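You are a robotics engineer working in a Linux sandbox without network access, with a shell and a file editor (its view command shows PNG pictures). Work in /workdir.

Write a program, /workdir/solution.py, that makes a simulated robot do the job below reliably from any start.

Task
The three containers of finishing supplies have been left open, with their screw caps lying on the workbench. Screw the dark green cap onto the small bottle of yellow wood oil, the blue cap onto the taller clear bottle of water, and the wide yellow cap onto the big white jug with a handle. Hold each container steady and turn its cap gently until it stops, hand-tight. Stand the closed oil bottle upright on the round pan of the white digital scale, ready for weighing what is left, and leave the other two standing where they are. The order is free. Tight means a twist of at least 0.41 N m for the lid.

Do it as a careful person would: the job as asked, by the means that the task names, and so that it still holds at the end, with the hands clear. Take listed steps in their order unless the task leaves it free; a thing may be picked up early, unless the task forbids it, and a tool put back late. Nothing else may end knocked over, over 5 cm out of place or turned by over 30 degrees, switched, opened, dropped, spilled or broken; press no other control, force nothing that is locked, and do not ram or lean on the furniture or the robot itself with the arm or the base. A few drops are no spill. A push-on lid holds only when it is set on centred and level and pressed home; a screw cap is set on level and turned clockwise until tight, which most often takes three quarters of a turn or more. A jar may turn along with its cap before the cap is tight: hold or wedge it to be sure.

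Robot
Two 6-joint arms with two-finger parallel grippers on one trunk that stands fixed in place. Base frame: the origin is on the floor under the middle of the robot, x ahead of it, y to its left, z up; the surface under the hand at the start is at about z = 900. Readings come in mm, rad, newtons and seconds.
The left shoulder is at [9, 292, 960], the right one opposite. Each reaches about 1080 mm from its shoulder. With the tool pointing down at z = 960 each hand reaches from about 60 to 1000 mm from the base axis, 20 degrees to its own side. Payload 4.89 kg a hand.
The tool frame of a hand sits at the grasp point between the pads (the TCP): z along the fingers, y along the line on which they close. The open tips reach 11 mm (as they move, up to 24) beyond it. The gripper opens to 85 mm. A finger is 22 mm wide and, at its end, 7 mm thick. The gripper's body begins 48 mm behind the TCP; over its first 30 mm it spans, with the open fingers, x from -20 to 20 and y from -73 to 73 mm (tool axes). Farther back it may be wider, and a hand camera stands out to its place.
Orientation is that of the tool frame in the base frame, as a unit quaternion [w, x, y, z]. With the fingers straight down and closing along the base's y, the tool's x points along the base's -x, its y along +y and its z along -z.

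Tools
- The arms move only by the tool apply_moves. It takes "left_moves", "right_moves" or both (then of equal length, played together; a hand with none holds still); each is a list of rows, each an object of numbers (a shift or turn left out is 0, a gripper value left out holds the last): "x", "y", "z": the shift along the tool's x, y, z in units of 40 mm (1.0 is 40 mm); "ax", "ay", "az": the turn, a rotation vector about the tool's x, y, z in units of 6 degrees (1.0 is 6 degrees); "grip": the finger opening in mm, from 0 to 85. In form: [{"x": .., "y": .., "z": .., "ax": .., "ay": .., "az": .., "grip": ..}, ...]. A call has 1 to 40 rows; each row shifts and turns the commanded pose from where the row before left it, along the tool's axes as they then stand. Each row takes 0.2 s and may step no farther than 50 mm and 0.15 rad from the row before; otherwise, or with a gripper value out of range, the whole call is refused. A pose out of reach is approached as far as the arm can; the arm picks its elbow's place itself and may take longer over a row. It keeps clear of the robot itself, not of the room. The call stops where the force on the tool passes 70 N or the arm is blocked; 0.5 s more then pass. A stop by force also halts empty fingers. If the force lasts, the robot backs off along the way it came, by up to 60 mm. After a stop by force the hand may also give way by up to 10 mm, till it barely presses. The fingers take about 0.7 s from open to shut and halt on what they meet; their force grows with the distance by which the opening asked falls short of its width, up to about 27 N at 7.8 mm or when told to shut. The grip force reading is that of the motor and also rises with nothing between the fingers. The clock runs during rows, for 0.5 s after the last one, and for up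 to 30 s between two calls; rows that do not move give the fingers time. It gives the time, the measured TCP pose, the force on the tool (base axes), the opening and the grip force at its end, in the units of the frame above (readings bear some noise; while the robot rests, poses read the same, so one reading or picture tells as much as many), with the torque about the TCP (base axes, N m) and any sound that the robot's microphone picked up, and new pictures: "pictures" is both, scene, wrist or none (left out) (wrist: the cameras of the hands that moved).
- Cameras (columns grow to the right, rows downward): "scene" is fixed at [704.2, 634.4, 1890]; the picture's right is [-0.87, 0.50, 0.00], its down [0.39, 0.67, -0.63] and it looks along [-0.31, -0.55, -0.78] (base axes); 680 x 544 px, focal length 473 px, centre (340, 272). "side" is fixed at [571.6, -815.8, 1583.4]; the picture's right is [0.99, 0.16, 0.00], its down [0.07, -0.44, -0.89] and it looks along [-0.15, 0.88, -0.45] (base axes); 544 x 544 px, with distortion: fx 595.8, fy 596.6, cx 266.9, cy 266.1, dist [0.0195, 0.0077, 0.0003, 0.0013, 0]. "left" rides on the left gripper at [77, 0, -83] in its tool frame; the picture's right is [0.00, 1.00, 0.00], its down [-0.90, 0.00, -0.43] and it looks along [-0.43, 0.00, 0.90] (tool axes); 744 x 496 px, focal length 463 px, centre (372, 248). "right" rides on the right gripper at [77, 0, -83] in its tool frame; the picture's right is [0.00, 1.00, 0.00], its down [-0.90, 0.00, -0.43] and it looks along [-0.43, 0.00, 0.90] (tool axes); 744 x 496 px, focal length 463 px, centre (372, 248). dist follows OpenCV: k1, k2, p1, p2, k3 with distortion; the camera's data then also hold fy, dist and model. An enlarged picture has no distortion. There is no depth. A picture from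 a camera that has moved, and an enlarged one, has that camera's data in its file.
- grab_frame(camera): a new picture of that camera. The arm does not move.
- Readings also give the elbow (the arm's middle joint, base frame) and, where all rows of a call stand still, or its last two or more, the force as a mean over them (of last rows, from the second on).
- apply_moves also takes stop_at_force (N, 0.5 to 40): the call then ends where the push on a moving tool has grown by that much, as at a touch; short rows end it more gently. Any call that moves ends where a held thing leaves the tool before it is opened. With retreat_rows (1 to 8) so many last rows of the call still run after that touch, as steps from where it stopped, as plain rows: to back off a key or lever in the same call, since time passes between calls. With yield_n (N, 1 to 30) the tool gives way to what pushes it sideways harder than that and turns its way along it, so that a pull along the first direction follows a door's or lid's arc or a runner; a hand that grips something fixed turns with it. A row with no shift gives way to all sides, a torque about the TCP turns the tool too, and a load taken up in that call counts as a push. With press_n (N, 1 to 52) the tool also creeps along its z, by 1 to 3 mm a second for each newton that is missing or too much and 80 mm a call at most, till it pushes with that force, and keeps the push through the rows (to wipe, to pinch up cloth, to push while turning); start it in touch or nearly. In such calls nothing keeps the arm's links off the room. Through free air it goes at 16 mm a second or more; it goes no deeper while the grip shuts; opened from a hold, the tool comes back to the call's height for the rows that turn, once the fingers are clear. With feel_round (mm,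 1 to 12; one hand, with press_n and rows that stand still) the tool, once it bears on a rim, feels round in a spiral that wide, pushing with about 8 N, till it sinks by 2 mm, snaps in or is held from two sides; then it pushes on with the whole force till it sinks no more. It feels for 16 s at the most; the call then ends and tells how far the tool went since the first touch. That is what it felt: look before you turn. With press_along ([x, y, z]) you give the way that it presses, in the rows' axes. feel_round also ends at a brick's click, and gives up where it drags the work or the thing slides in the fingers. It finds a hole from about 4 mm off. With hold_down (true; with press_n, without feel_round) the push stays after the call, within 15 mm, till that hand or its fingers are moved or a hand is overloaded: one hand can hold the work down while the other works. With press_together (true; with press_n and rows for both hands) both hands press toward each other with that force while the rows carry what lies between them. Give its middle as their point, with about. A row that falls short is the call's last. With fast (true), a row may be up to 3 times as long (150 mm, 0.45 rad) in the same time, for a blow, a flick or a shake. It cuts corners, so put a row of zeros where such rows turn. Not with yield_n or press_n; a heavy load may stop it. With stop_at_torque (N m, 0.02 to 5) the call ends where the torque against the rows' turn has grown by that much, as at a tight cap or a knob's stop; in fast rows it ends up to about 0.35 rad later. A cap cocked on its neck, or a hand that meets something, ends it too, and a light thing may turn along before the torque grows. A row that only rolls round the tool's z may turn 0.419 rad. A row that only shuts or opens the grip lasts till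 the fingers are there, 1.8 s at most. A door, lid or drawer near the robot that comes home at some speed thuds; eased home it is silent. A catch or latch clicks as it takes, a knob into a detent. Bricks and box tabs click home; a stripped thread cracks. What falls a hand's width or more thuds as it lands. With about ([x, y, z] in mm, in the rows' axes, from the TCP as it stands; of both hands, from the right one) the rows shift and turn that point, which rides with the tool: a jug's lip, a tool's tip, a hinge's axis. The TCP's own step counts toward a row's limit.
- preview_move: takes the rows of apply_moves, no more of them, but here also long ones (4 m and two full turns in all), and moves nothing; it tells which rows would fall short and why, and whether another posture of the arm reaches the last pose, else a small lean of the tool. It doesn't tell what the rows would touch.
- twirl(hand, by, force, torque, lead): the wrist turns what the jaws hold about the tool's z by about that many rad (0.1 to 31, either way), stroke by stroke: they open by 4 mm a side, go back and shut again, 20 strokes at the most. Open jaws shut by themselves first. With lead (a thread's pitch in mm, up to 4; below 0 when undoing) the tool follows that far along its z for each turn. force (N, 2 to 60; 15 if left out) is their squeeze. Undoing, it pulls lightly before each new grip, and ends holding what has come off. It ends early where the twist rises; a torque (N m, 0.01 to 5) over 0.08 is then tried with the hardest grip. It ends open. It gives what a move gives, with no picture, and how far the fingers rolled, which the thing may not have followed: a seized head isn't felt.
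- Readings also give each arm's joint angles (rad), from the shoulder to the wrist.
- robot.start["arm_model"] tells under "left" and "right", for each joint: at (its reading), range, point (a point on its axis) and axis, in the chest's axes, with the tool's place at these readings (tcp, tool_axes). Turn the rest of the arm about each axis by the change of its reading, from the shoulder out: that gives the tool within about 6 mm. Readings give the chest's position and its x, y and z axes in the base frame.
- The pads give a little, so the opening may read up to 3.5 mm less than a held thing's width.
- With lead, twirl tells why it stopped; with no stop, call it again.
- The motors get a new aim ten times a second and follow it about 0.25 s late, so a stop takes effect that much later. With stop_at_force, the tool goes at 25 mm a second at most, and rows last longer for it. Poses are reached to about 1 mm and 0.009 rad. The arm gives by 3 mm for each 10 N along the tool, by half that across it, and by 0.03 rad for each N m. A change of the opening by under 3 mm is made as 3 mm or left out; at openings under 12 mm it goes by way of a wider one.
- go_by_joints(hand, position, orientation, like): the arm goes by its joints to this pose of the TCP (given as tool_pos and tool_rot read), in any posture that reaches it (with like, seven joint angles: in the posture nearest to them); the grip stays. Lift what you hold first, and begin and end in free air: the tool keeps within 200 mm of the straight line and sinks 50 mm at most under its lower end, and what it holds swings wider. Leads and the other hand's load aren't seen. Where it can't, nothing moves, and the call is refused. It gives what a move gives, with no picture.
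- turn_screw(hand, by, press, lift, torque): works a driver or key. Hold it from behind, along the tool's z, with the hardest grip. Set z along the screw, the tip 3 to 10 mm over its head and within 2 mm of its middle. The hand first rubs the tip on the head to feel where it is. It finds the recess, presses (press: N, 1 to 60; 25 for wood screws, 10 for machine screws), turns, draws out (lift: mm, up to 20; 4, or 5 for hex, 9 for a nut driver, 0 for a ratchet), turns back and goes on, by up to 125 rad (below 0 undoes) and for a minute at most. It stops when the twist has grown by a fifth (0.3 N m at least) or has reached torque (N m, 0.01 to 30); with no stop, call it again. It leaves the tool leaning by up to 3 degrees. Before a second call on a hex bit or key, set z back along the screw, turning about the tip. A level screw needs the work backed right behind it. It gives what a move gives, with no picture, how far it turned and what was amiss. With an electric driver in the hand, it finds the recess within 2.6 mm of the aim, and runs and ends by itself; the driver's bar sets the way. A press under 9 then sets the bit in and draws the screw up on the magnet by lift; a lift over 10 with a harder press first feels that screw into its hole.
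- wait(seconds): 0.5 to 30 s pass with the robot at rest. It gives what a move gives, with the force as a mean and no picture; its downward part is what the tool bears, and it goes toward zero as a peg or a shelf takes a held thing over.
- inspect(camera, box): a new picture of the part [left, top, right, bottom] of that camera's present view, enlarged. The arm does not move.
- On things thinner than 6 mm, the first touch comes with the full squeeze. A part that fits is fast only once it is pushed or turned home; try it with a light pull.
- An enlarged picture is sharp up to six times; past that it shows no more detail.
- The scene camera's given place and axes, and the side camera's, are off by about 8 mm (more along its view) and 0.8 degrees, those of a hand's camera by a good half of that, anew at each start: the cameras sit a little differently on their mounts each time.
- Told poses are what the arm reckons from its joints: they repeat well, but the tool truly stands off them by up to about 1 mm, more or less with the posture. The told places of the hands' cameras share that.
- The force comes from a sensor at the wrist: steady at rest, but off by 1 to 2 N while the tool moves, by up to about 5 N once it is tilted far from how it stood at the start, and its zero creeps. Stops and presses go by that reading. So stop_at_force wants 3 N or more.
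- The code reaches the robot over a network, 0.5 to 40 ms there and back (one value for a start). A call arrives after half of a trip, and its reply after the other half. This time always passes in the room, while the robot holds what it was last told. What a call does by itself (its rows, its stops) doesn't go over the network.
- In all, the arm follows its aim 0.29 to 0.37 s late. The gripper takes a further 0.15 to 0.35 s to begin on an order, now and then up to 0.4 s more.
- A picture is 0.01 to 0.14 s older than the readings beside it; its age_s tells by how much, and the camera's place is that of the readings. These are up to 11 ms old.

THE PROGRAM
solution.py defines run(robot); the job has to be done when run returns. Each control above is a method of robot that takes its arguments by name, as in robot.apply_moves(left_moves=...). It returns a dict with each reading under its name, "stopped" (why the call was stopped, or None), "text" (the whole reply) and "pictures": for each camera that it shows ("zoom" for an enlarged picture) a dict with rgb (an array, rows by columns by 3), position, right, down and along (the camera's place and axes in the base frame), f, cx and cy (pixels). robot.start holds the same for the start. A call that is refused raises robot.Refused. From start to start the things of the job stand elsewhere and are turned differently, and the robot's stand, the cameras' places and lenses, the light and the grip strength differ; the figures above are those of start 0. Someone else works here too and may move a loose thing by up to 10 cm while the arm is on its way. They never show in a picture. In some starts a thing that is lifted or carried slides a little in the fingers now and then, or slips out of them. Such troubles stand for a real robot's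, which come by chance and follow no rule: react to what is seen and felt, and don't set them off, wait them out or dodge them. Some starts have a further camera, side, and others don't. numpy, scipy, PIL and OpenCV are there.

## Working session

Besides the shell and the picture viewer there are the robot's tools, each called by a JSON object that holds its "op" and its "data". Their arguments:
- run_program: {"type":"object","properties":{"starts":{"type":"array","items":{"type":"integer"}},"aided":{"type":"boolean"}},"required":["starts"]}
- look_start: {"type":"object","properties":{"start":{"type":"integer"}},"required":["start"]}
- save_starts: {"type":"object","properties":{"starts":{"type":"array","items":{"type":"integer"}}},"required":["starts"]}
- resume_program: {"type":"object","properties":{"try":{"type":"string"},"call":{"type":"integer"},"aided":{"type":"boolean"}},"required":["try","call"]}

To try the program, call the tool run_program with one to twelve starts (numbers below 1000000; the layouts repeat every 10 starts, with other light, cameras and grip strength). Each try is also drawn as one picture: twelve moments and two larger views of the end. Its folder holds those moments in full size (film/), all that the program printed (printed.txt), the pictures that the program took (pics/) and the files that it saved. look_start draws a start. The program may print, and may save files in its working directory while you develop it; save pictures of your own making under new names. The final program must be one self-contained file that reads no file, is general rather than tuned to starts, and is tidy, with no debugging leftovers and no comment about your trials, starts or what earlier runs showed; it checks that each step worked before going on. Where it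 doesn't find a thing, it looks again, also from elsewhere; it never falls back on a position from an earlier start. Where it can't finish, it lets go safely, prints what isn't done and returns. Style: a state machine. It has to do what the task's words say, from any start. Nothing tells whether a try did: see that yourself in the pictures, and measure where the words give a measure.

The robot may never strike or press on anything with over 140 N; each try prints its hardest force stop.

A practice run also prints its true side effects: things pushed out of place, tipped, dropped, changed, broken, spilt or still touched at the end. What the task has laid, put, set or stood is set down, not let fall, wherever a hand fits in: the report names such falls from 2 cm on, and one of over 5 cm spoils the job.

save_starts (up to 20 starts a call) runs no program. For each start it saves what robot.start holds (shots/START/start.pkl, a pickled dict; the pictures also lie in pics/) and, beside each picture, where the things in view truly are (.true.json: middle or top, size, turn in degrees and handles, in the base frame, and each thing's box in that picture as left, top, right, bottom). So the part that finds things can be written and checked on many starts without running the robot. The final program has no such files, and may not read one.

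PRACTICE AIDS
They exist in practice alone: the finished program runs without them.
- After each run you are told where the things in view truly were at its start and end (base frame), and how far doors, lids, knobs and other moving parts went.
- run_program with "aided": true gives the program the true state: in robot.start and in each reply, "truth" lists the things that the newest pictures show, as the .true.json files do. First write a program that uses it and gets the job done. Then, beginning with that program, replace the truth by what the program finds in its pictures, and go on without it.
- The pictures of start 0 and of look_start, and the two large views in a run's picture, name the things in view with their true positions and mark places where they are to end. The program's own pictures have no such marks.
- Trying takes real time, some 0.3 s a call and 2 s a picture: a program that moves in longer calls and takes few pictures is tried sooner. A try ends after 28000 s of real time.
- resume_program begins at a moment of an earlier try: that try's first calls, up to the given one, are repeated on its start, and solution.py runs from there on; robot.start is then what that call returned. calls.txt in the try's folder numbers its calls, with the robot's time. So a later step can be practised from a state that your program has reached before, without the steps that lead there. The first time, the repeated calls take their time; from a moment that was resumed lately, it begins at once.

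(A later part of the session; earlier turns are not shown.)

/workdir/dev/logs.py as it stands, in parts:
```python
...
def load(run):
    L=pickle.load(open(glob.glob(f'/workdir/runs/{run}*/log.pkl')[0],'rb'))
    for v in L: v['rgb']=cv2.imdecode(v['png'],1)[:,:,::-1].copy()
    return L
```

```bash
cd /workdir/dev; cat p3_truth.py p4_hands.py p5_job.py dbg.py logs.py
```

```text
class Eyes:
    def __init__(self, hands): self.hands=hands; self.ident={}
    def view(self, hand):
        p=self.hands.grab_frame(hand); return dict(p,truth=self.hands.reading['truth'])
    def calibrate(self, hand, views): pass
    def locate(self, thing, view):
        key={'oil bottle':'wood oil','water bottle':'clean water','jug':'water jug','scale':'scale pan'}.get(thing.name)
        for t in view['truth']:
            if key and t['name'].endswith(key):
                return np.array(t.get('centre',t.get('top'))[:2],float), np.radians(t['yaw']) if thing.name=='jug' else 0.0
            if not key and t['name']=='lid' and t['size'][0]==2*thing.radius and t['centre'][2]<930:
                c=np.array(t['centre'],float); d=c-view['position']
                u,v=int(view['cx']+view['f']*(d@view['right'])/(d@view['along'])),int(view['cy']+view['f']*(d@view['down'])/(d@view['along']))
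                if not(8<u<736 and 8<v<488): continue
                r,g,b=view['rgb'][v-3:v+4,u-3:u+4].reshape(-1,3).mean(0)
                if thing.colour=='yellow' or (thing.colour=='blue' and b>1.15*g and b>1.3*r) or (thing.colour=='green' and g>=0.97*b and g>1.03*r): return c[:2],0.0
        return None


# ---------------------------------------------------------------- moving the hands

class Hands:
    """Turns poses into the robot's rows and keeps its latest readings."""

    def __init__(self, robot, planner):
        self.robot = robot
        self.planner = planner
        self.reading = robot.start
        self.load = {hand: [] for hand in HANDS}

    def pose(self, hand):
        rotation = Rotation.from_quat(np.roll(self.reading[hand + "_tool_rot"], -1))
        return np.array(self.reading[hand + "_tool_pos"], float), rotation.as_matrix()

    def joints(self, hand):
        return np.delete(self.reading[hand + "_joint angles"], 2)

    def opening(self, hand):
        return float(np.clip(self.reading[hand + "_grip_width"], 0, OPEN))

    def force(self, hand):
        return np.array(self.reading[hand + "_wrist_force"])

    def twist(self, hand):
        return self.reading[hand + "_torque"][2]

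    def context(self, hand):
        """What the planner needs to know of this hand's fingers and load, and of the other arm."""
        mate = other(hand)
        return dict(opening=self.opening(hand), load=self.load[hand],
                    partner=self.planner.arms[mate].spheres(self.joints(mate), self.opening(mate), self.load[mate]))

    def play(self, hand, rows, **options):
        """Plays rows; returns why they stopped early, or None."""
        for first in range(0, len(rows), 40):
            self.reading = self.robot.apply_moves(**{hand + "_moves": rows[first:first + 40]}, **options)
            if self.reading["stopped"]:
                return self.reading["stopped"]
        return None

    def follow(self, hand, poses, **options):
        rows, (position, axes) = [], self.pose(hand)
        for next_position, next_axes in poses:
            shift = axes.T @ (next_position - position) / 40
            twist = Rotation.from_matrix(axes.T @ next_axes).as_rotvec(degrees=True) / 6
            rows.append(dict(zip(("x", "y", "z", "ax", "ay", "az"), map(float, [*shift, *twist]))))
            position, axes = next_position, next_axes
        return self.play(hand, rows, **options)

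    def toward(self, hand, pose, step=30.0, **options):
        """A straight move; returns why it stopped early, or None."""
        distance, angle = separation(self.pose(hand), pose)
        count = 2 + int(max(distance / step, angle / 0.13))
        return self.follow(hand, poses_between(self.pose(hand), pose, count)[1:], **options)

    def move(self, hand, pose, step=30.0, within=None, **options):
        """A straight move that has to arrive; with within, it is corrected to that many mm."""
        for _ in range(4):
            stopped = self.toward(hand, pose, step, **options)
            distance, angle = separation(self.pose(hand), pose)
            if stopped or distance > 12 or angle > 0.1:
                raise Setback(f"the {hand} hand did not get through: {stopped or 'it fell short'}")
            if within is None or (distance < within and angle < 0.012):
                return

    def travel(self, hand, pose):
        """Rises until there is room, goes round whatever is in the way and comes straight down to the pose."""
        arm, context = self.planner.arms[hand], self.context(hand)
        if np.all(np.less(separation(self.pose(hand), pose), (12, 0.05))):
            return self.move(hand, pose, within=3.0)
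        rise, drop = (self.planner.free_height(hand, end, **context) for end in (self.pose(hand), pose))
        entry = raised(pose, drop)
        if self.planner.along(hand, [entry, pose], **context) < 0:
            raise Setback(f"the {hand} hand has no room where it has to go")
        if rise:
            self.move(hand, raised(self.pose(hand), rise), step=20)
        route = self.planner.route(hand, self.joints(hand), arm.joints(*entry), **context)
        if route is None:
            raise Setback(f"no free way for the {hand} arm")
        for start, end in zip(route, route[1:]):
            dense = list(zip(*arm.links(np.linspace(start, end, 21))[:2]))
            distance, angle = 20 * np.max([separation(a, b) for a, b in zip(dense, dense[1:])], axis=0)
            count = 2 + int(max(distance / 36, angle / 0.125, np.abs(end - start).max() / 0.14))
            stopped = self.follow(hand, list(zip(*arm.links(np.linspace(start, end, count)[1:])[:2])))
            if stopped or np.abs(self.joints(hand) - end).max() > 0.2:
                raise Setback(f"the {hand} arm did not get through: {stopped or 'it fell short'}")
        if drop:
            self.move(hand, entry, within=1.5)
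        self.move(hand, pose, step=20, within=1.5)

    def grip(self, hand, opening):
        """Opens or shuts the fingers; returns the opening that they end at."""
        self.play(hand, [{"grip": float(opening)}])
        return self.opening(hand)

    def lower(self, hand, distance):
        """Goes straight down, at most this far; tells whether it touched something."""
        return bool(self.toward(hand, raised(self.pose(hand), -distance), step=2.5, stop_at_force=4))

    def grab_frame(self, hand):
        self.reading = {**self.reading, **self.robot.grab_frame(camera=hand)}
        return self.reading["pictures"][hand]


# ---------------------------------------------------------------- the job

TIGHT = 0.41  # N m
FIRM = 0.18   # from this twist on, the cap is in the last part of its thread
MAX_SETBACKS = 14


class Job:
    """The state machine: each state is a method that returns the next one."""

    def __init__(self, robot):
        self.robot = robot
        self.oil, self.water, self.jug, self.scale = make_things()
        self.containers = (self.oil, self.water, self.jug)
        self.things = [self.scale, *self.containers, *(container.cap for container in self.containers)]
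        self.planner = Planner(robot.start, self.things, self.scale)
        self.hands = Hands(robot, self.planner)
        self.eyes = Eyes(self.hands)
        self.container = None  # the one being worked on
        self.capping = None    # the plan for it
        self.grasp = None      # the pose in which its cap is taken
        self.hold = None       # the hold in force, from the moment that the hand leaves its ready pose
        self.setbacks = 0

    def run(self):
        state = self.survey
        while state is not None:
            try:
                state = state()
            except (Setback, self.robot.Refused) as trouble:
                print(f"Setback in {state.__name__}: {trouble}")
                self.setbacks += 1
                state = self.recover if self.setbacks <= MAX_SETBACKS else self.give_up if state != self.give_up else None
        for line in self.not_done() or ["Done: all three caps are tight and the oil bottle stands on the scale."]:
            print(line)

    def not_done(self):
        lines = [f"Not done: the {c.cap.name} is not tight on the {c.name}." for c in self.containers if c.twist < TIGHT]
        return lines + ([] if self.oil.foot > BENCH else ["Not done: the oil bottle is not on the scale."])

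    # ---- looking

    def update(self, thing, view):
        """Finds a thing in a view; returns how far it is from where it was thought to be, or None."""
        found = self.eyes.locate(thing, view)
        if found is None:
            return None
        shift = np.inf if thing.xy is None else np.linalg.norm(found[0] - thing.xy) + 60 * abs(wrapped(found[1] - thing.yaw))
        thing.xy, thing.yaw = found
        return shift

    def look_at(self, hand, thing):
        """A fresh look at a thing that should be in view; returns how far it has moved."""
        shift = self.update(thing, self.eyes.view(hand))
        if shift is None:
            raise Setback(f"the {thing.name} is not to be seen")
        return shift

    def watch(self, hand, thing, height, partner=None):
        """Brings a hand's camera to where it sees a thing well, with the other arm as it is or as given."""
        context = self.hands.context(hand)
        if partner is not None:
            context["partner"] = tuple(np.concatenate(pair, axis=pair[0].ndim - 2 if pair[0].ndim > 1 else 0)
                                       for pair in zip(context["partner"], partner))
        pose = self.planner.viewpoint(hand, thing, thing.at(height), **context)
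        if pose is None:
            raise Setback(f"the {hand} hand can't get a view of the {thing.name}")
        self.hands.travel(hand, pose)

    def rest(self):
        for hand in sorted(HANDS, key=lambda hand: -self.hands.pose(hand)[0][2]):
            self.hands.travel(hand, self.planner.rest(hand))
            if self.hands.opening(hand) < OPEN - 3:
                self.hands.grip(hand, OPEN)

    def look_over(self):
        """Finds everything anew, from as many places as it takes."""
        wanted = [t for t in self.things if not any(t is c.cap and c.closed for c in self.containers)]
        for x, y, azimuth in LOOKOUTS:
            for hand, side in zip(HANDS, (1, -1)):
                if not wanted:
                    break
                self.hands.travel(hand, (np.array([x, side * y, 1350.0]), downward(side * np.radians(azimuth))))
                view = self.eyes.view(hand)
                wanted = [thing for thing in wanted if self.update(thing, view) is None]
                if y < 250:
                    self.hands.travel(hand, self.planner.rest(hand))
        self.rest()
        return wanted

    # ---- states

    def survey(self):
        """Learns how each hand's camera sits on its mount."""
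        self.rest()
        for hand, side in zip(HANDS, (1, -1)):
            views = []
            for x, y, z, azimuth in CALIBRATION_POSES:
                self.hands.travel(hand, (np.array([x, side * y, z], float), downward(side * np.radians(azimuth))))
                views.append(self.eyes.view(hand))
            self.eyes.calibrate(hand, views)
        return self.choose

    def choose(self):
        """Picks the next thing that can be done as things now stand."""
        missing = self.look_over()
        for container in self.containers:
            self.container = container
            if container in missing or container.cap in missing:
                continue
            if container.twist < TIGHT:
                state = self.plan_capping()
                if state is not None:
                    return state
            elif container is self.oil and container.foot == BENCH and self.scale not in missing:
                if self.planner.carrying(container) is not None:
                    return self.take_bottle
        if self.not_done():
            raise Setback("not found: " + ", ".join(t.name for t in missing) if missing else "no way to go on")
        return None

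    def plan_capping(self):
        container, cap = self.container, self.container.cap
        place, cap.xy = cap.xy, None
        plans = [plan for plan in (self.planner.capping(container, [hand]) for hand in HANDS) if plan]
        cap.xy = place
        options = [(plan.score + score, plan, pose) for plan in plans
                   for score, pose in self.planner.cap_grasps(plan.hand, cap)[:1]]
        if options:
            _, self.capping, self.grasp = max(options, key=lambda option: option[0])
            return self.fetch_cap
        return None

    def fetch_cap(self):
        hands, hand, cap = self.hands, self.capping.hand, self.container.cap
        hands.grip(hand, 2 * cap.radius + 18)
        for _ in range(4):
            hands.travel(hand, backed(self.grasp, 75))
            shift = self.look_at(hand, cap)
            if shift < 6:
                break
            grasps = self.planner.cap_grasps(hand, cap)
            if not grasps:
                raise Setback(f"no room to take the {cap.name}")
            self.grasp = grasps[0][1]
        pose = cap.at(CAP_GRASP), self.grasp[1]
        hands.move(hand, raised(pose, cap.height + 6), step=15, stop_at_force=6, within=0.8)
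        if self.look_at(hand, cap) > 4:
            raise Setback(f"the {cap.name} has moved")
        pose = cap.at(CAP_GRASP), self.grasp[1]
        hands.move(hand, pose, step=5, stop_at_force=6, within=0.5)
        if abs(hands.grip(hand, 0) - 2 * cap.radius) > 4:
            raise Setback(f"the fingers missed the {cap.name}")
        self.eyes.view(hand)
        cap.xy = None
        hands.load[hand] = [(0, 0, 15, cap.radius + 2)]
        hands.move(hand, raised(pose, 75), step=15)
        return self.steady_container

    def ready_hold(self, choose_hold, watcher):
        """Brings a hand to the container's side while the other watches it, anew if it is moved meanwhile."""
        container = self.container
        for _ in range(4):
            planned_at = container.spot(HANDLE_OFFSET if container is self.jug else 0, 0, 0)
            hold = choose_hold()
            if hold is None:
                raise Setback(f"no way to hold the {container.name}")
            arm = self.planner.arms[hold.hand]
            coming = arm.spheres([arm.joints(*hold.pose), arm.joints(*hold.ready)], hold.opening)
            self.watch(watcher, container, container.mark[1], (coming[0].reshape(1, -1, 3), np.tile(coming[1], 2)))
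            if self.look_at(watcher, container) > 8:
                continue
            if abs(self.hands.opening(hold.hand) - hold.opening) > 3:
                self.hands.grip(hold.hand, hold.opening)
            self.hands.travel(hold.hand, hold.ready)
            if self.look_at(watcher, container) > 8:
                self.hands.travel(hold.hand, self.planner.rest(hold.hand))
                continue
            shift = container.spot(HANDLE_OFFSET if container is self.jug and hold.closed else 0, 0, 0) - planned_at
            if container is self.jug and not hold.closed:
                shift = np.zeros(3)
            hold.pose, hold.ready = ((pose[0] + shift, pose[1]) for pose in (hold.pose, hold.ready))
            return hold
        raise Setback(f"the {container.name} does not stay in place")

    def take_hold(self, hold):
        hands, hand = self.hands, hold.hand
        hands.move(hand, hold.ready, within=1.0)
        self.hold = hold
        hands.move(hand, hold.pose, step=5, stop_at_force=6, within=1.2)
        if hold.closed:
            if abs(hands.grip(hand, 0) - hold.closed) > 6:
                raise Setback(f"the fingers missed the {self.container.name}")
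            return
        before = hands.force(hand)[2]
        if not hands.lower(hand, 25):
            raise Setback(f"the hand did not meet the {self.container.name}")
        down = [float(part) for part in hands.pose(hand)[1].T @ -UP]
        hands.play(hand, [{}] * 8, press_n=22, press_along=down, hold_down=True)
        if hands.force(hand)[2] - before < 12:
            raise Setback(f"the hand does not bear on the {self.container.name}")

    def let_go_of_container(self):
        hands, hold = self.hands, self.hold
        if hold.closed:
            hands.grip(hold.hand, hold.opening)
        else:
            hands.toward(hold.hand, raised(hands.pose(hold.hand), 15), step=4)
        self.hold = None
        hands.load[hold.hand] = []
        position, axes = hands.pose(hold.hand)
        way_back = axes @ hold.pose[1].T @ (hold.ready[0] - hold.pose[0])
        hands.move(hold.hand, (position + way_back, axes), step=10)

    def steady_container(self):
        def choose_hold():
            self.capping = self.planner.capping(self.container, [hand]) or self.capping
            return self.capping.hold

        hand = self.capping.hand
        self.take_hold(self.ready_hold(choose_hold, hand))
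        return self.set_cap

    def set_cap(self):
        """Lowers the cap over the neck, feeling for it where the cap meets the rim."""
        hands, hand, container = self.hands, self.capping.hand, self.container
        cap = container.cap
        if self.look_at(hand, container) > 8:
            raise Setback(f"the {container.name} was pushed aside")
        seat = self.planner.over_neck(hand, container, self.capping.first_roll)
        hands.travel(hand, raised(seat, WATCH_HEIGHT))
        hands.move(hand, raised(seat, cap.depth + 9), step=10, stop_at_force=6, within=0.5)
        if not hands.lower(hand, cap.depth + 14):
            raise Setback(f"the {cap.name} did not meet the neck")
        for reach in (5, 8, None):
            if hands.pose(hand)[0][2] < seat[0][2] + 0.4 * cap.depth:
                break
            if reach is None:
                raise Setback(f"the {cap.name} does not go over the neck")
            hands.play(hand, [{}] * 5, press_n=8, feel_round=reach)
        container.xy = hands.pose(hand)[0][:2]
        container.closed = True
        hands.load[hand] = []
        return self.tighten

    def tighten(self):
        """Turns the cap stroke by stroke, the last part in small steps, up to its stop and never back."""
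        hands, hand, container, plan = self.hands, self.capping.hand, self.container, self.capping
        cap = container.cap
        zero, firm_turn, peak = hands.twist(hand), 0.0, 0.0
        for _ in range(20):
            while True:
                before = hands.joints(hand)[5]
                left = np.degrees((plan.last_roll - before) * np.sign(plan.last_roll - plan.first_roll))
                if left < 2:
                    break
                if peak < FIRM:
                    count = 1 + int(left / 7)
                    stopped = hands.play(hand, [{"az": float(left / count / 6)}] * count, press_n=6, stop_at_torque=FIRM)
                    peak = FIRM if stopped else hands.twist(hand) - zero
                    continue
                hands.play(hand, [{"az": 0.4}], press_n=3)
                twist = hands.twist(hand) - zero
                peak = max(peak, twist)
                firm_turn += 2.4 if twist > FIRM else 0.0
                if twist > cap.stop_twist or firm_turn > 45:
                    container.twist = peak
                    return self.let_go
            position = hands.pose(hand)[0]
            hands.grip(hand, 2 * cap.radius + 12)
            start = position, self.planner.over_neck(hand, container, plan.first_roll)[1]
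            hands.toward(hand, raised((position, hands.pose(hand)[1]), 2))
            hands.move(hand, start, within=0.7)
            zero = hands.twist(hand)
            if abs(hands.grip(hand, 0) - 2 * cap.radius) > 4:
                raise Setback(f"the fingers lost the {cap.name}")
        raise Setback(f"the {cap.name} does not get tight")

    def let_go(self):
        hands, hand = self.hands, self.capping.hand
        hands.grip(hand, 2 * self.container.cap.radius + 14)
        hands.move(hand, raised(hands.pose(hand), WATCH_HEIGHT), step=15)
        self.let_go_of_container()
        self.look_at(hand, self.container)
        print(f"The {self.container.cap.name} is on the {self.container.name}, at {self.container.twist:.2f} N m.")
        self.rest()
        return self.choose

    def take_bottle(self):
        hand = self.planner.carrying(self.oil).hand
        self.take_hold(self.ready_hold(lambda: self.planner.carrying(self.oil), other(hand)))
        return self.carry_bottle

    def carry_bottle(self):
        hands, hold, bottle = self.hands, self.hold, self.oil
        hand, watcher = hold.hand, other(hold.hand)
        hands.travel(watcher, self.planner.rest(watcher))
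        way = self.planner.carry_way(hold, bottle, hands.context(hand)["partner"])
        if way is None:
            raise Setback("no free way to the scale")
        for pose in way[1]:
            hands.move(hand, pose, step=15)
            self.eyes.view(hand)
            if abs(hands.opening(hand) - hold.closed) > 6:
                raise Setback("the oil bottle has slipped out")
        return self.set_down

    def set_down(self):
        hands, hand = self.hands, self.hold.hand
        if not hands.lower(hand, 20):
            raise Setback("the oil bottle did not meet the pan")
        self.oil.xy, self.oil.foot = self.scale.xy.copy(), BENCH + self.scale.height
        self.let_go_of_container()
        self.rest()
        return self.choose

    def recover(self):
        """Puts down and lets go of whatever is held, and brings the hands clear."""
        if self.hold:
            self.let_go_of_container()
        for hand in HANDS:
            self.hands.load[hand] = []
        self.rest()
        return self.choose

    def give_up(self):
        return None


LOOKOUTS = ((330, 330, 0), (420, 130, 0), (560, 300, 0), (560, 130, -20))
CALIBRATION_POSES = ((400, 300, 1350, -65), (400, 300, 1350, 65), (400, 300, 1270, 20), (330, 330, 1350, 0))


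def wrapped(angle):
    return (angle + np.pi) % (2 * np.pi) - np.pi


def run(robot):
    Job(robot).run()


# ---- development only
import pickle, sys, time
_LOG = []
_grab = Hands.grab_frame
def _grab_logged(self, hand):
    p = _grab(self, hand)
    f = sys._getframe(1); names = []
    while f and len(names) < 5:
        names.append(f.f_code.co_name); f = f.f_back
    job = _JOB[0]
    ok, png = cv2.imencode('.png', p['rgb'][:, :, ::-1])
    _LOG.append(dict({k: v for k, v in p.items() if k != 'rgb'}, png=png, hand=hand, pose=self.pose(hand), width=self.opening(hand),
                     clock=self.reading['clock'], truth=self.reading.get('truth'), where=names,
                     container=job.container and job.container.name, closed=[c.closed for c in job.containers],
                     belief={t.name: (None if t.xy is None else t.xy.copy(), t.yaw, t.foot) for t in job.things}))
    return p
Hands.grab_frame = _grab_logged
_play = Hands.play
_TR = []
def _play_logged(self, hand, rows, **o):
    r = _play(self, hand, rows, **o)
    f = sys._getframe(1); names = []
    while f and f.f_code.co_name != 'run':
        names.append(f.f_code.co_name); f = f.f_back
    l = self.reading
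    _TR.append(f"{l['clock']:.1f} {hand[0]} {'<'.join(n for n in names if n not in ('follow','toward'))} n{len(rows)} p{l[hand+'_tool_pos']} q6 {l[hand+'_joint angles'][6]} F{l[hand+'_wrist_force']} T{l[hand+'_torque'][2]} w{l[hand+'_grip_width']}/{l[hand+'_gripper_force']} {(r or '')[:120]} {l.get('sound') or l.get('sounds') or l.get('heard') or ''}")
    extra = [k for k in l if k.split('_')[0] not in ('left', 'right') and k not in ('stopped', 'text', 'clock', 'chest position', 'chest axes', 'truth', 'pictures') and 'joints allow' not in k]
    if extra: _TR[-1] += ' ' + str({k: l[k] for k in extra})
    return r
Hands.play = _play_logged
_JOB = []
def run(robot):
    job = Job(robot); _JOB[:] = [job]; _LOG.clear(); _TR.clear()
    t = time.process_time()
    try:
        job.run()
    finally:
        print('cpu %.0f s, %d pictures' % (time.process_time() - t, len(_LOG)))
        pickle.dump(_LOG, open('log.pkl', 'wb')); open('trace.txt', 'w').write('\n'.join(_TR) + '\n')
import pickle,glob,cv2,numpy as np
def load(run):
    L=pickle.load(open(glob.glob(f'/workdir/runs/{run}*/log.pkl')[0],'rb'))
    for v in L: v['rgb']=cv2.imdecode(v['png'],1)[:,:,::-1].copy()
    return L
```

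```bash
cd /workdir/dev; cat ortho.py mont.py tplan.py tplan2.py; python -c "
from logs import *
L=load('011')
for i,v in enumerate(L[:45]): print(i,v['hand'],np.round(v['pose'][0]),v['where'][1:4],v['container'],v['closed'],round(v['clock'],1))
print(L[0].keys()); print(L[0]['truth'])
"; cat ../shots/0/pics/000_left.true.json | head -50
```

```text
import numpy as np,cv2
def proj(p,P):
    d=np.asarray(P,float)-p['position']
    z=d@p['along']
    return np.stack([p['cx']+p['f']*(d@p['right'])/z,p['cy']+p['f']*(d@p['down'])/z],-1)
def ortho(p,o,u,v,ur,vr,s=3,grid=20,gain=1.0):
    U,V=np.meshgrid(np.arange(ur[0],ur[1],1/s),np.arange(vr[1],vr[0],-1/s))
    P=np.array(o,float)+U[...,None]*np.array(u,float)+V[...,None]*np.array(v,float)
    m=(proj(p,P)-0.5).astype(np.float32)
    im=cv2.remap(p['rgb'][:,:,::-1],m[...,0],m[...,1],cv2.INTER_CUBIC)
    im=np.clip(255*(im/255.)**(1/gain),0,255).astype(np.uint8)
    if grid:
        ov=im.copy()
        for a in range(int(np.ceil(ur[0]/grid))*grid,int(ur[1]),grid):
            x=int((a-ur[0])*s); cv2.line(ov,(x,0),(x,im.shape[0]),(0,255,0),1); cv2.putText(im,str(a),(x+2,12),0,0.35,(0,255,255),1)
        for a in range(int(np.ceil(vr[0]/grid))*grid,int(vr[1]),grid):
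            y=int((vr[1]-a)*s); cv2.line(ov,(0,y),(im.shape[1],y),(0,255,0),1); cv2.putText(im,str(a),(2,y-2),0,0.35,(0,255,255),1)
        im=cv2.addWeighted(im,0.75,ov,0.25,0)
    return im
import sys,cv2,numpy as np
# mont.py out cols scale files...
out,cols,sc=sys.argv[1],int(sys.argv[2]),float(sys.argv[3])
ims=[cv2.imread(f) for f in sys.argv[4:]]
ims=[cv2.resize(i,None,fx=sc,fy=sc,interpolation=cv2.INTER_AREA if sc<1 else cv2.INTER_CUBIC) for i in ims]
H=max(i.shape[0] for i in ims);W=max(i.shape[1] for i in ims)
rows=(len(ims)+cols-1)//cols
M=np.zeros((rows*H,cols*W,3),np.uint8)
for k,i in enumerate(ims): M[k//cols*H:k//cols*H+i.shape[0],k%cols*W:k%cols*W+i.shape[1]]=i
cv2.imwrite(out,M)
exec(open('p1_model.py').read()+open('p2_plan.py').read())
import pickle,time
L={0:((439,78),(426,-52),(477,-200,176),(0,0)),1:((353,191),(475,116),(508,-83,-149),(50,50)),2:((540,230),(668,22),(663,-377,51),(50,0)),
3:((612,231),(399,132),(521,-404,-168),(100,0)),4:((423,120),(504,-68),(467,-396,-104),(50,0)),5:((614,328),(565,103),(527,-344,-22),(100,50)),
6:((590,164),(626,-103),(565,-378,-166),(100,50)),7:((610,127),(534,-153),(501,-361,58),(0,0)),8:((496,68),(605,85),(580,-242,113),(50,0)),9:((633,139),(462,-38),(539,-267,-102),(100,0))}
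start=pickle.load(open('../shots/0/start.pkl','rb'))
def setup(l):
    oil,water,jug,scale=make_things(); o,w,j,d=l; d=np.array(d,float)
    oil.xy=np.array(o,float);water.xy=np.array(w,float);jug.xy=np.array(j[:2],float);jug.yaw=np.radians(j[2])
    scale.xy=d+[781,292]; oil.cap.xy=d+[330,270];water.cap.xy=d+[300,50];jug.cap.xy=d+[300,-200]
    return Planner(start,[oil,water,jug,scale,oil.cap,water.cap,jug.cap],scale),oil,water,jug,scale
def desc(h):
    z=h.pose[1][:,2]; return f"{h.hand} az{np.degrees(np.arctan2(z[1],z[0])):.0f} dip{np.degrees(np.arcsin(-z[2])):.0f} h{h.pose[0][2]-900:.0f} {'up' if h.pose[1][2,0]>0 else 'dn'} {'grip' if h.closed else 'press'} s{h.score:.0f}"
if __name__=='__main__':
  for i,l in L.items():
    P,oil,water,jug,scale=setup(l)
    print('==',i)
    for c in (oil,water,jug):
        for hand in HANDS:
            t=time.time(); g=P.cap_grasps(hand,c.cap); xy=c.cap.xy; c.cap.xy=None; p=P.capping(c,[hand]); c.cap.xy=xy
            if p or P.over_neck(hand,c,0,70): print('  ',c.name,'capper',hand,'grasp',round(g[0][0]) if g else None,p and (np.degrees([p.first_roll,p.last_roll]).round(),desc(p.hold),round(p.score)),'%.1fs'%(time.time()-t))
        c.cap.xy=None
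        if c is oil: h=P.holds('left',oil); print('   carry',len(h),h and desc(h[0])); oil.xy=scale.xy; oil.foot=937
exec(open('tplan.py').read().replace("__name__=='__main__'","False"))
for i,l in L.items():
    P,oil,water,jug,scale=setup(l); out=[]
    for c in (oil,water,jug):
        c.cap.xy=None; p=P.capping(c); out.append(f"{np.degrees([p.first_roll,p.last_roll]).round()} {desc(p.hold)}")
        if c is oil:
            t=time.time(); h=P.carrying(oil); out.append('C '+desc(h)+' %.1fs'%(time.time()-t)); oil.xy=scale.xy; oil.foot=937
    print(i,' | '.join(out))
0 left [ 400.  300. 1350.] ['survey', 'run', 'run'] None [False, False, False] 9.1
1 left [ 401.  300. 1350.] ['survey', 'run', 'run'] None [False, False, False] 14.4
2 left [ 399.  300. 1270.] ['survey', 'run', 'run'] None [False, False, False] 17.3
3 left [ 330.  330. 1350.] ['survey', 'run', 'run'] None [False, False, False] 19.7
4 right [ 400. -300. 1350.] ['survey', 'run', 'run'] None [False, False, False] 23.2
5 right [ 400. -300. 1350.] ['survey', 'run', 'run'] None [False, False, False] 28.5
6 right [ 400. -300. 1271.] ['survey', 'run', 'run'] None [False, False, False] 31.4
7 right [ 330. -330. 1350.] ['survey', 'run', 'run'] None [False, False, False] 33.8
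8 left [ 330.  330. 1350.] ['look_over', 'choose', 'run'] None [False, False, False] 34.7
9 right [ 330. -331. 1350.] ['look_over', 'choose', 'run'] None [False, False, False] 35.6
10 left [ 420.  130. 1350.] ['look_over', 'choose', 'run'] None [False, False, False] 38.7
11 right [ 420. -129. 1351.] ['look_over', 'choose', 'run'] None [False, False, False] 46.6
12 left [ 560.  301. 1350.] ['look_over', 'choose', 'run'] None [False, False, False] 52.7
13 right [ 560. -300. 1350.] ['look_over', 'choose', 'run'] None [False, False, False] 55.7
14 left [ 560.  130. 1349.] ['look_over', 'choose', 'run'] None [False, False, False] 58.6
15 right [ 560. -131. 1350.] ['look_over', 'choose', 'run'] None [False, False, False] 65.1
16 right [ 330.  270. 1000.] ['look_at', 'fetch_cap', 'run'] oil bottle [False, False, False] 81.0
17 right [330. 270. 948.] ['look_at', 'fetch_cap', 'run'] oil bottle [False, False, False] 83.8
18 right [330. 269. 926.] ['fetch_cap', 'run', 'run'] oil bottle [False, False, False] 88.3
19 right [ 439.   78. 1126.] ['look_at', 'ready_hold', 'steady_container'] oil bottle [False, False, False] 95.2
20 right [ 438.   78. 1126.] ['look_at', 'ready_hold', 'steady_container'] oil bottle [False, False, False] 99.6
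21 right [ 438.   78. 1126.] ['look_at', 'set_cap', 'run'] oil bottle [False, False, False] 106.2
22 right [ 439.   78. 1128.] ['look_at', 'let_go', 'run'] oil bottle [True, False, False] 165.1
23 left [ 330.  330. 1350.] ['look_over', 'choose', 'run'] oil bottle [True, False, False] 176.8
24 right [ 330. -330. 1351.] ['look_over', 'choose', 'run'] oil bottle [True, False, False] 177.8
25 left [ 419.  130. 1350.] ['look_over', 'choose', 'run'] oil bottle [True, False, False] 181.2
26 right [ 420. -130. 1350.] ['look_over', 'choose', 'run'] oil bottle [True, False, False] 187.4
27 left [ 560.  300. 1349.] ['look_over', 'choose', 'run'] oil bottle [True, False, False] 193.6
28 right [ 560. -300. 1350.] ['look_over', 'choose', 'run'] oil bottle [True, False, False] 196.5
29 left [ 560.  131. 1349.] ['look_over', 'choose', 'run'] oil bottle [True, False, False] 199.1
30 right [ 560. -130. 1349.] ['look_over', 'choose', 'run'] oil bottle [True, False, False] 205.5
31 right [ 438.   78. 1127.] ['look_at', 'ready_hold', 'take_bottle'] oil bottle [True, False, False] 226.7
32 right [ 438.   78. 1127.] ['look_at', 'ready_hold', 'take_bottle'] oil bottle [True, False, False] 231.3
33 left [445.  79. 988.] ['carry_bottle', 'run', 'run'] oil bottle [True, False, False] 244.4
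34 left [522. 123. 988.] ['carry_bottle', 'run', 'run'] oil bottle [True, False, False] 246.8
35 left [595. 171. 988.] ['carry_bottle', 'run', 'run'] oil bottle [True, False, False] 249.3
36 left [ 595.  173. 1020.] ['carry_bottle', 'run', 'run'] oil bottle [True, False, False] 250.6
37 left [ 778.  287. 1021.] ['carry_bottle', 'run', 'run'] oil bottle [True, False, False] 254.2
38 left [ 331.  330. 1350.] ['look_over', 'choose', 'run'] oil bottle [True, False, False] 268.3
39 right [ 330. -330. 1350.] ['look_over', 'choose', 'run'] oil bottle [True, False, False] 269.2
40 left [ 420.  130. 1350.] ['look_over', 'choose', 'run'] oil bottle [True, False, False] 272.3
41 right [ 420. -130. 1350.] ['look_over', 'choose', 'run'] oil bottle [True, False, False] 278.5
42 left [ 560.  300. 1350.] ['look_over', 'choose', 'run'] oil bottle [True, False, False] 284.5
43 right [ 560. -300. 1350.] ['look_over', 'choose', 'run'] oil bottle [True, False, False] 287.5
44 left [ 559.  130. 1350.] ['look_over', 'choose', 'run'] oil bottle [True, False, False] 290.4
dict_keys(['position', 'right', 'down', 'along', 'f', 'cx', 'cy', 'age_s', 'png', 'hand', 'pose', 'width', 'clock', 'truth', 'where', 'container', 'closed', 'belief', 'rgb'])
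[{'name': 'bottle of wood oil', 'centre': [439.0, 78.0, 974.0], 'size': [60.0, 60.0, 148.0], 'yaw': 128.0, 'tilt': 0, 'foot_top_z': [900.0, 1048.0]}, {'name': 'bottle of clean water', 'centre': [426.0, -52.0, 994.0], 'size': [74.0, 74.0, 188.0], 'yaw': -126.0, 'tilt': 0, 'foot_top_z': [900.0, 1088.0]}, {'name': 'deionised water jug', 'centre': [477.0, -200.0, 1034.0], 'size': [170.0, 118.0, 268.0], 'yaw': 176.0, 'tilt': 0, 'foot_top_z': [900.0, 1168.0], 'handles': [[408.0, -196.0, 1071.0]]}, {'name': 'scale pan', 'top': [781.0, 292.0, 937.0], 'size': [100.0, 100.0], 'yaw': -90.0}, {'name': 'lid', 'centre': [330.0, 270.0, 908.0], 'size': [34.0, 34.0, 16.0], 'yaw': -90.0, 'tilt': 0, 'foot_top_z': [900.0, 916.0]}]
{"time_s": 0.0, "things": [{"name": "bottle of wood oil", "centre": [439.0, 78.0, 974.0], "size": [60.0, 60.0, 148.0], "yaw": 128.0, "tilt": 0, "foot_top_z": [900.0, 1048.0], "box": [251, 164, 322, 257]}, {"name": "bottle of clean water", "centre": [426.0, -52.0, 994.0], "size": [74.0, 74.0, 188.0], "yaw": -126.0, "tilt": 0, "foot_top_z": [900.0, 1088.0], "box": [72, 146, 213, 264]}, {"name": "deionised water jug", "centre": [477.0, -200.0, 1034.0], "size": [170.0, 118.0, 268.0], "yaw": 176.0, "tilt": 0, "foot_top_z": [900.0, 1168.0], "handles": [[408.0, -196.0, 1071.0]], "box": [0, 148, 117, 391]}, {"name": "scale pan", "top": [781.0, 292.0, 937.0], "size": [100.0, 100.0], "yaw": -90.0}, {"name": "lid", "centre": [300.0, -200.0, 911.0], "size": [48.0, 48.0, 22.0], "yaw": -90.0, "tilt": 0, "foot_top_z": [900.0, 922.0], "box": [0, 32, 39, 84]}, {"name": "lid", "centre": [330.0, 270.0, 908.0], "size": [34.0, 34.0, 16.0], "yaw": -90.0, "tilt": 0, "foot_top_z": [900.0, 916.0], "box": [457, 73, 492, 109]}, {"name": "lid", "centre": [300.0, 50.0, 908.0], "size": [34.0,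 34.0, 16.0], "yaw": -90.0, "tilt": 0, "foot_top_z": [900.0, 916.0], "box": [240, 40, 277, 77]}]}
```

View /workdir/start0/pics/000_scene.png

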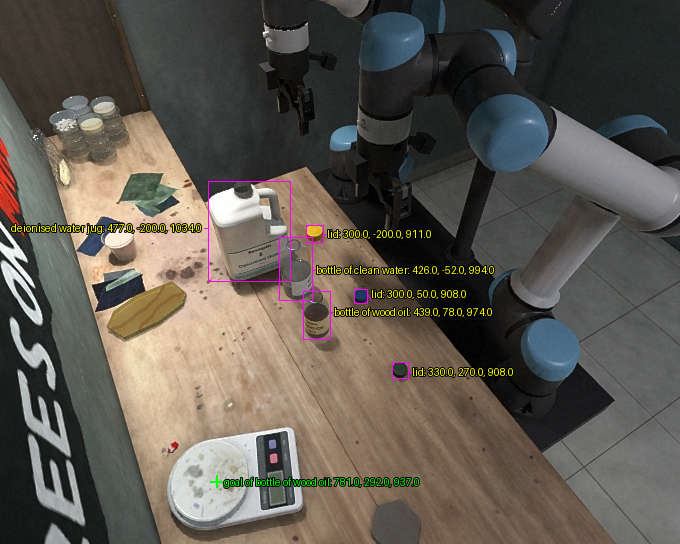

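```bash
cd /workdir/dev; mkdir -p tmp; cat > show.py <<'E'
import sys
from logs import *
def sheet(L,idx,out,cols=3,sc=0.7):
    ims=[]
    for i in idx:
        im=cv2.resize(L[i]['rgb'][:,:,::-1],None,fx=sc,fy=sc,interpolation=cv2.INTER_AREA); cv2.putText(im,str(i),(5,20),0,0.7,(0,255,255),2); ims.append(im)
    while len(ims)%cols: ims.append(ims[0]*0)
    cv2.imwrite(out,np.vstack([np.hstack(ims[k:k+cols]) for k in range(0,len(ims),cols)]))
if __name__=='__main__':
    L=load(sys.argv[1]); sheet(L,[int(a) for a in sys.argv[2].split(',')],'tmp/s.png',int(sys.argv[3]) if len(sys.argv)>3 else 3,float(sys.argv[4]) if len(sys.argv)>4 else 0.7)
E
python show.py 011 0,1,2,3,4,5,6,7,10,11,12,14
```

```text
(no output)
```

View /workdir/dev/tmp/s.png

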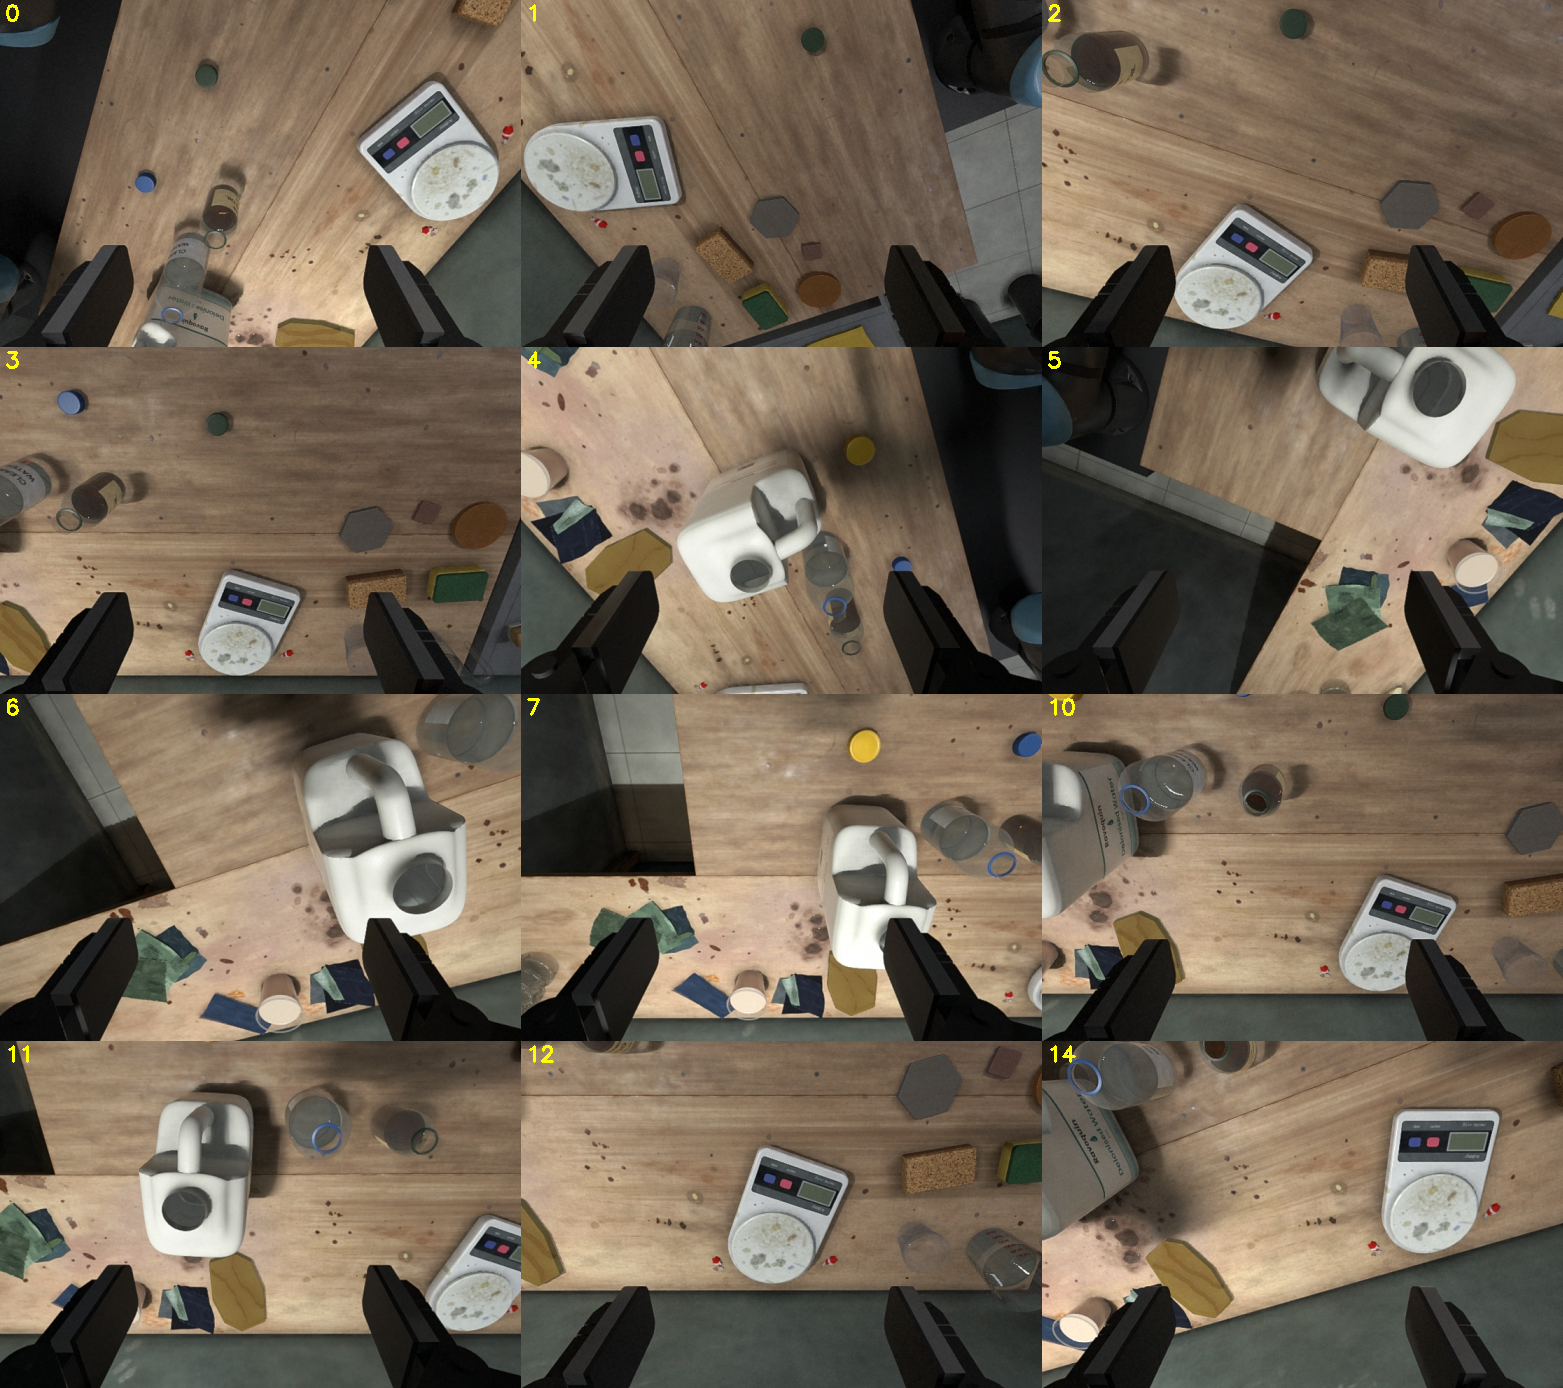

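```bash
cd /workdir/dev; python show.py 011 16,17,18,19,20,21,22,31,32,33,35,37
```

```text
(no output)
```

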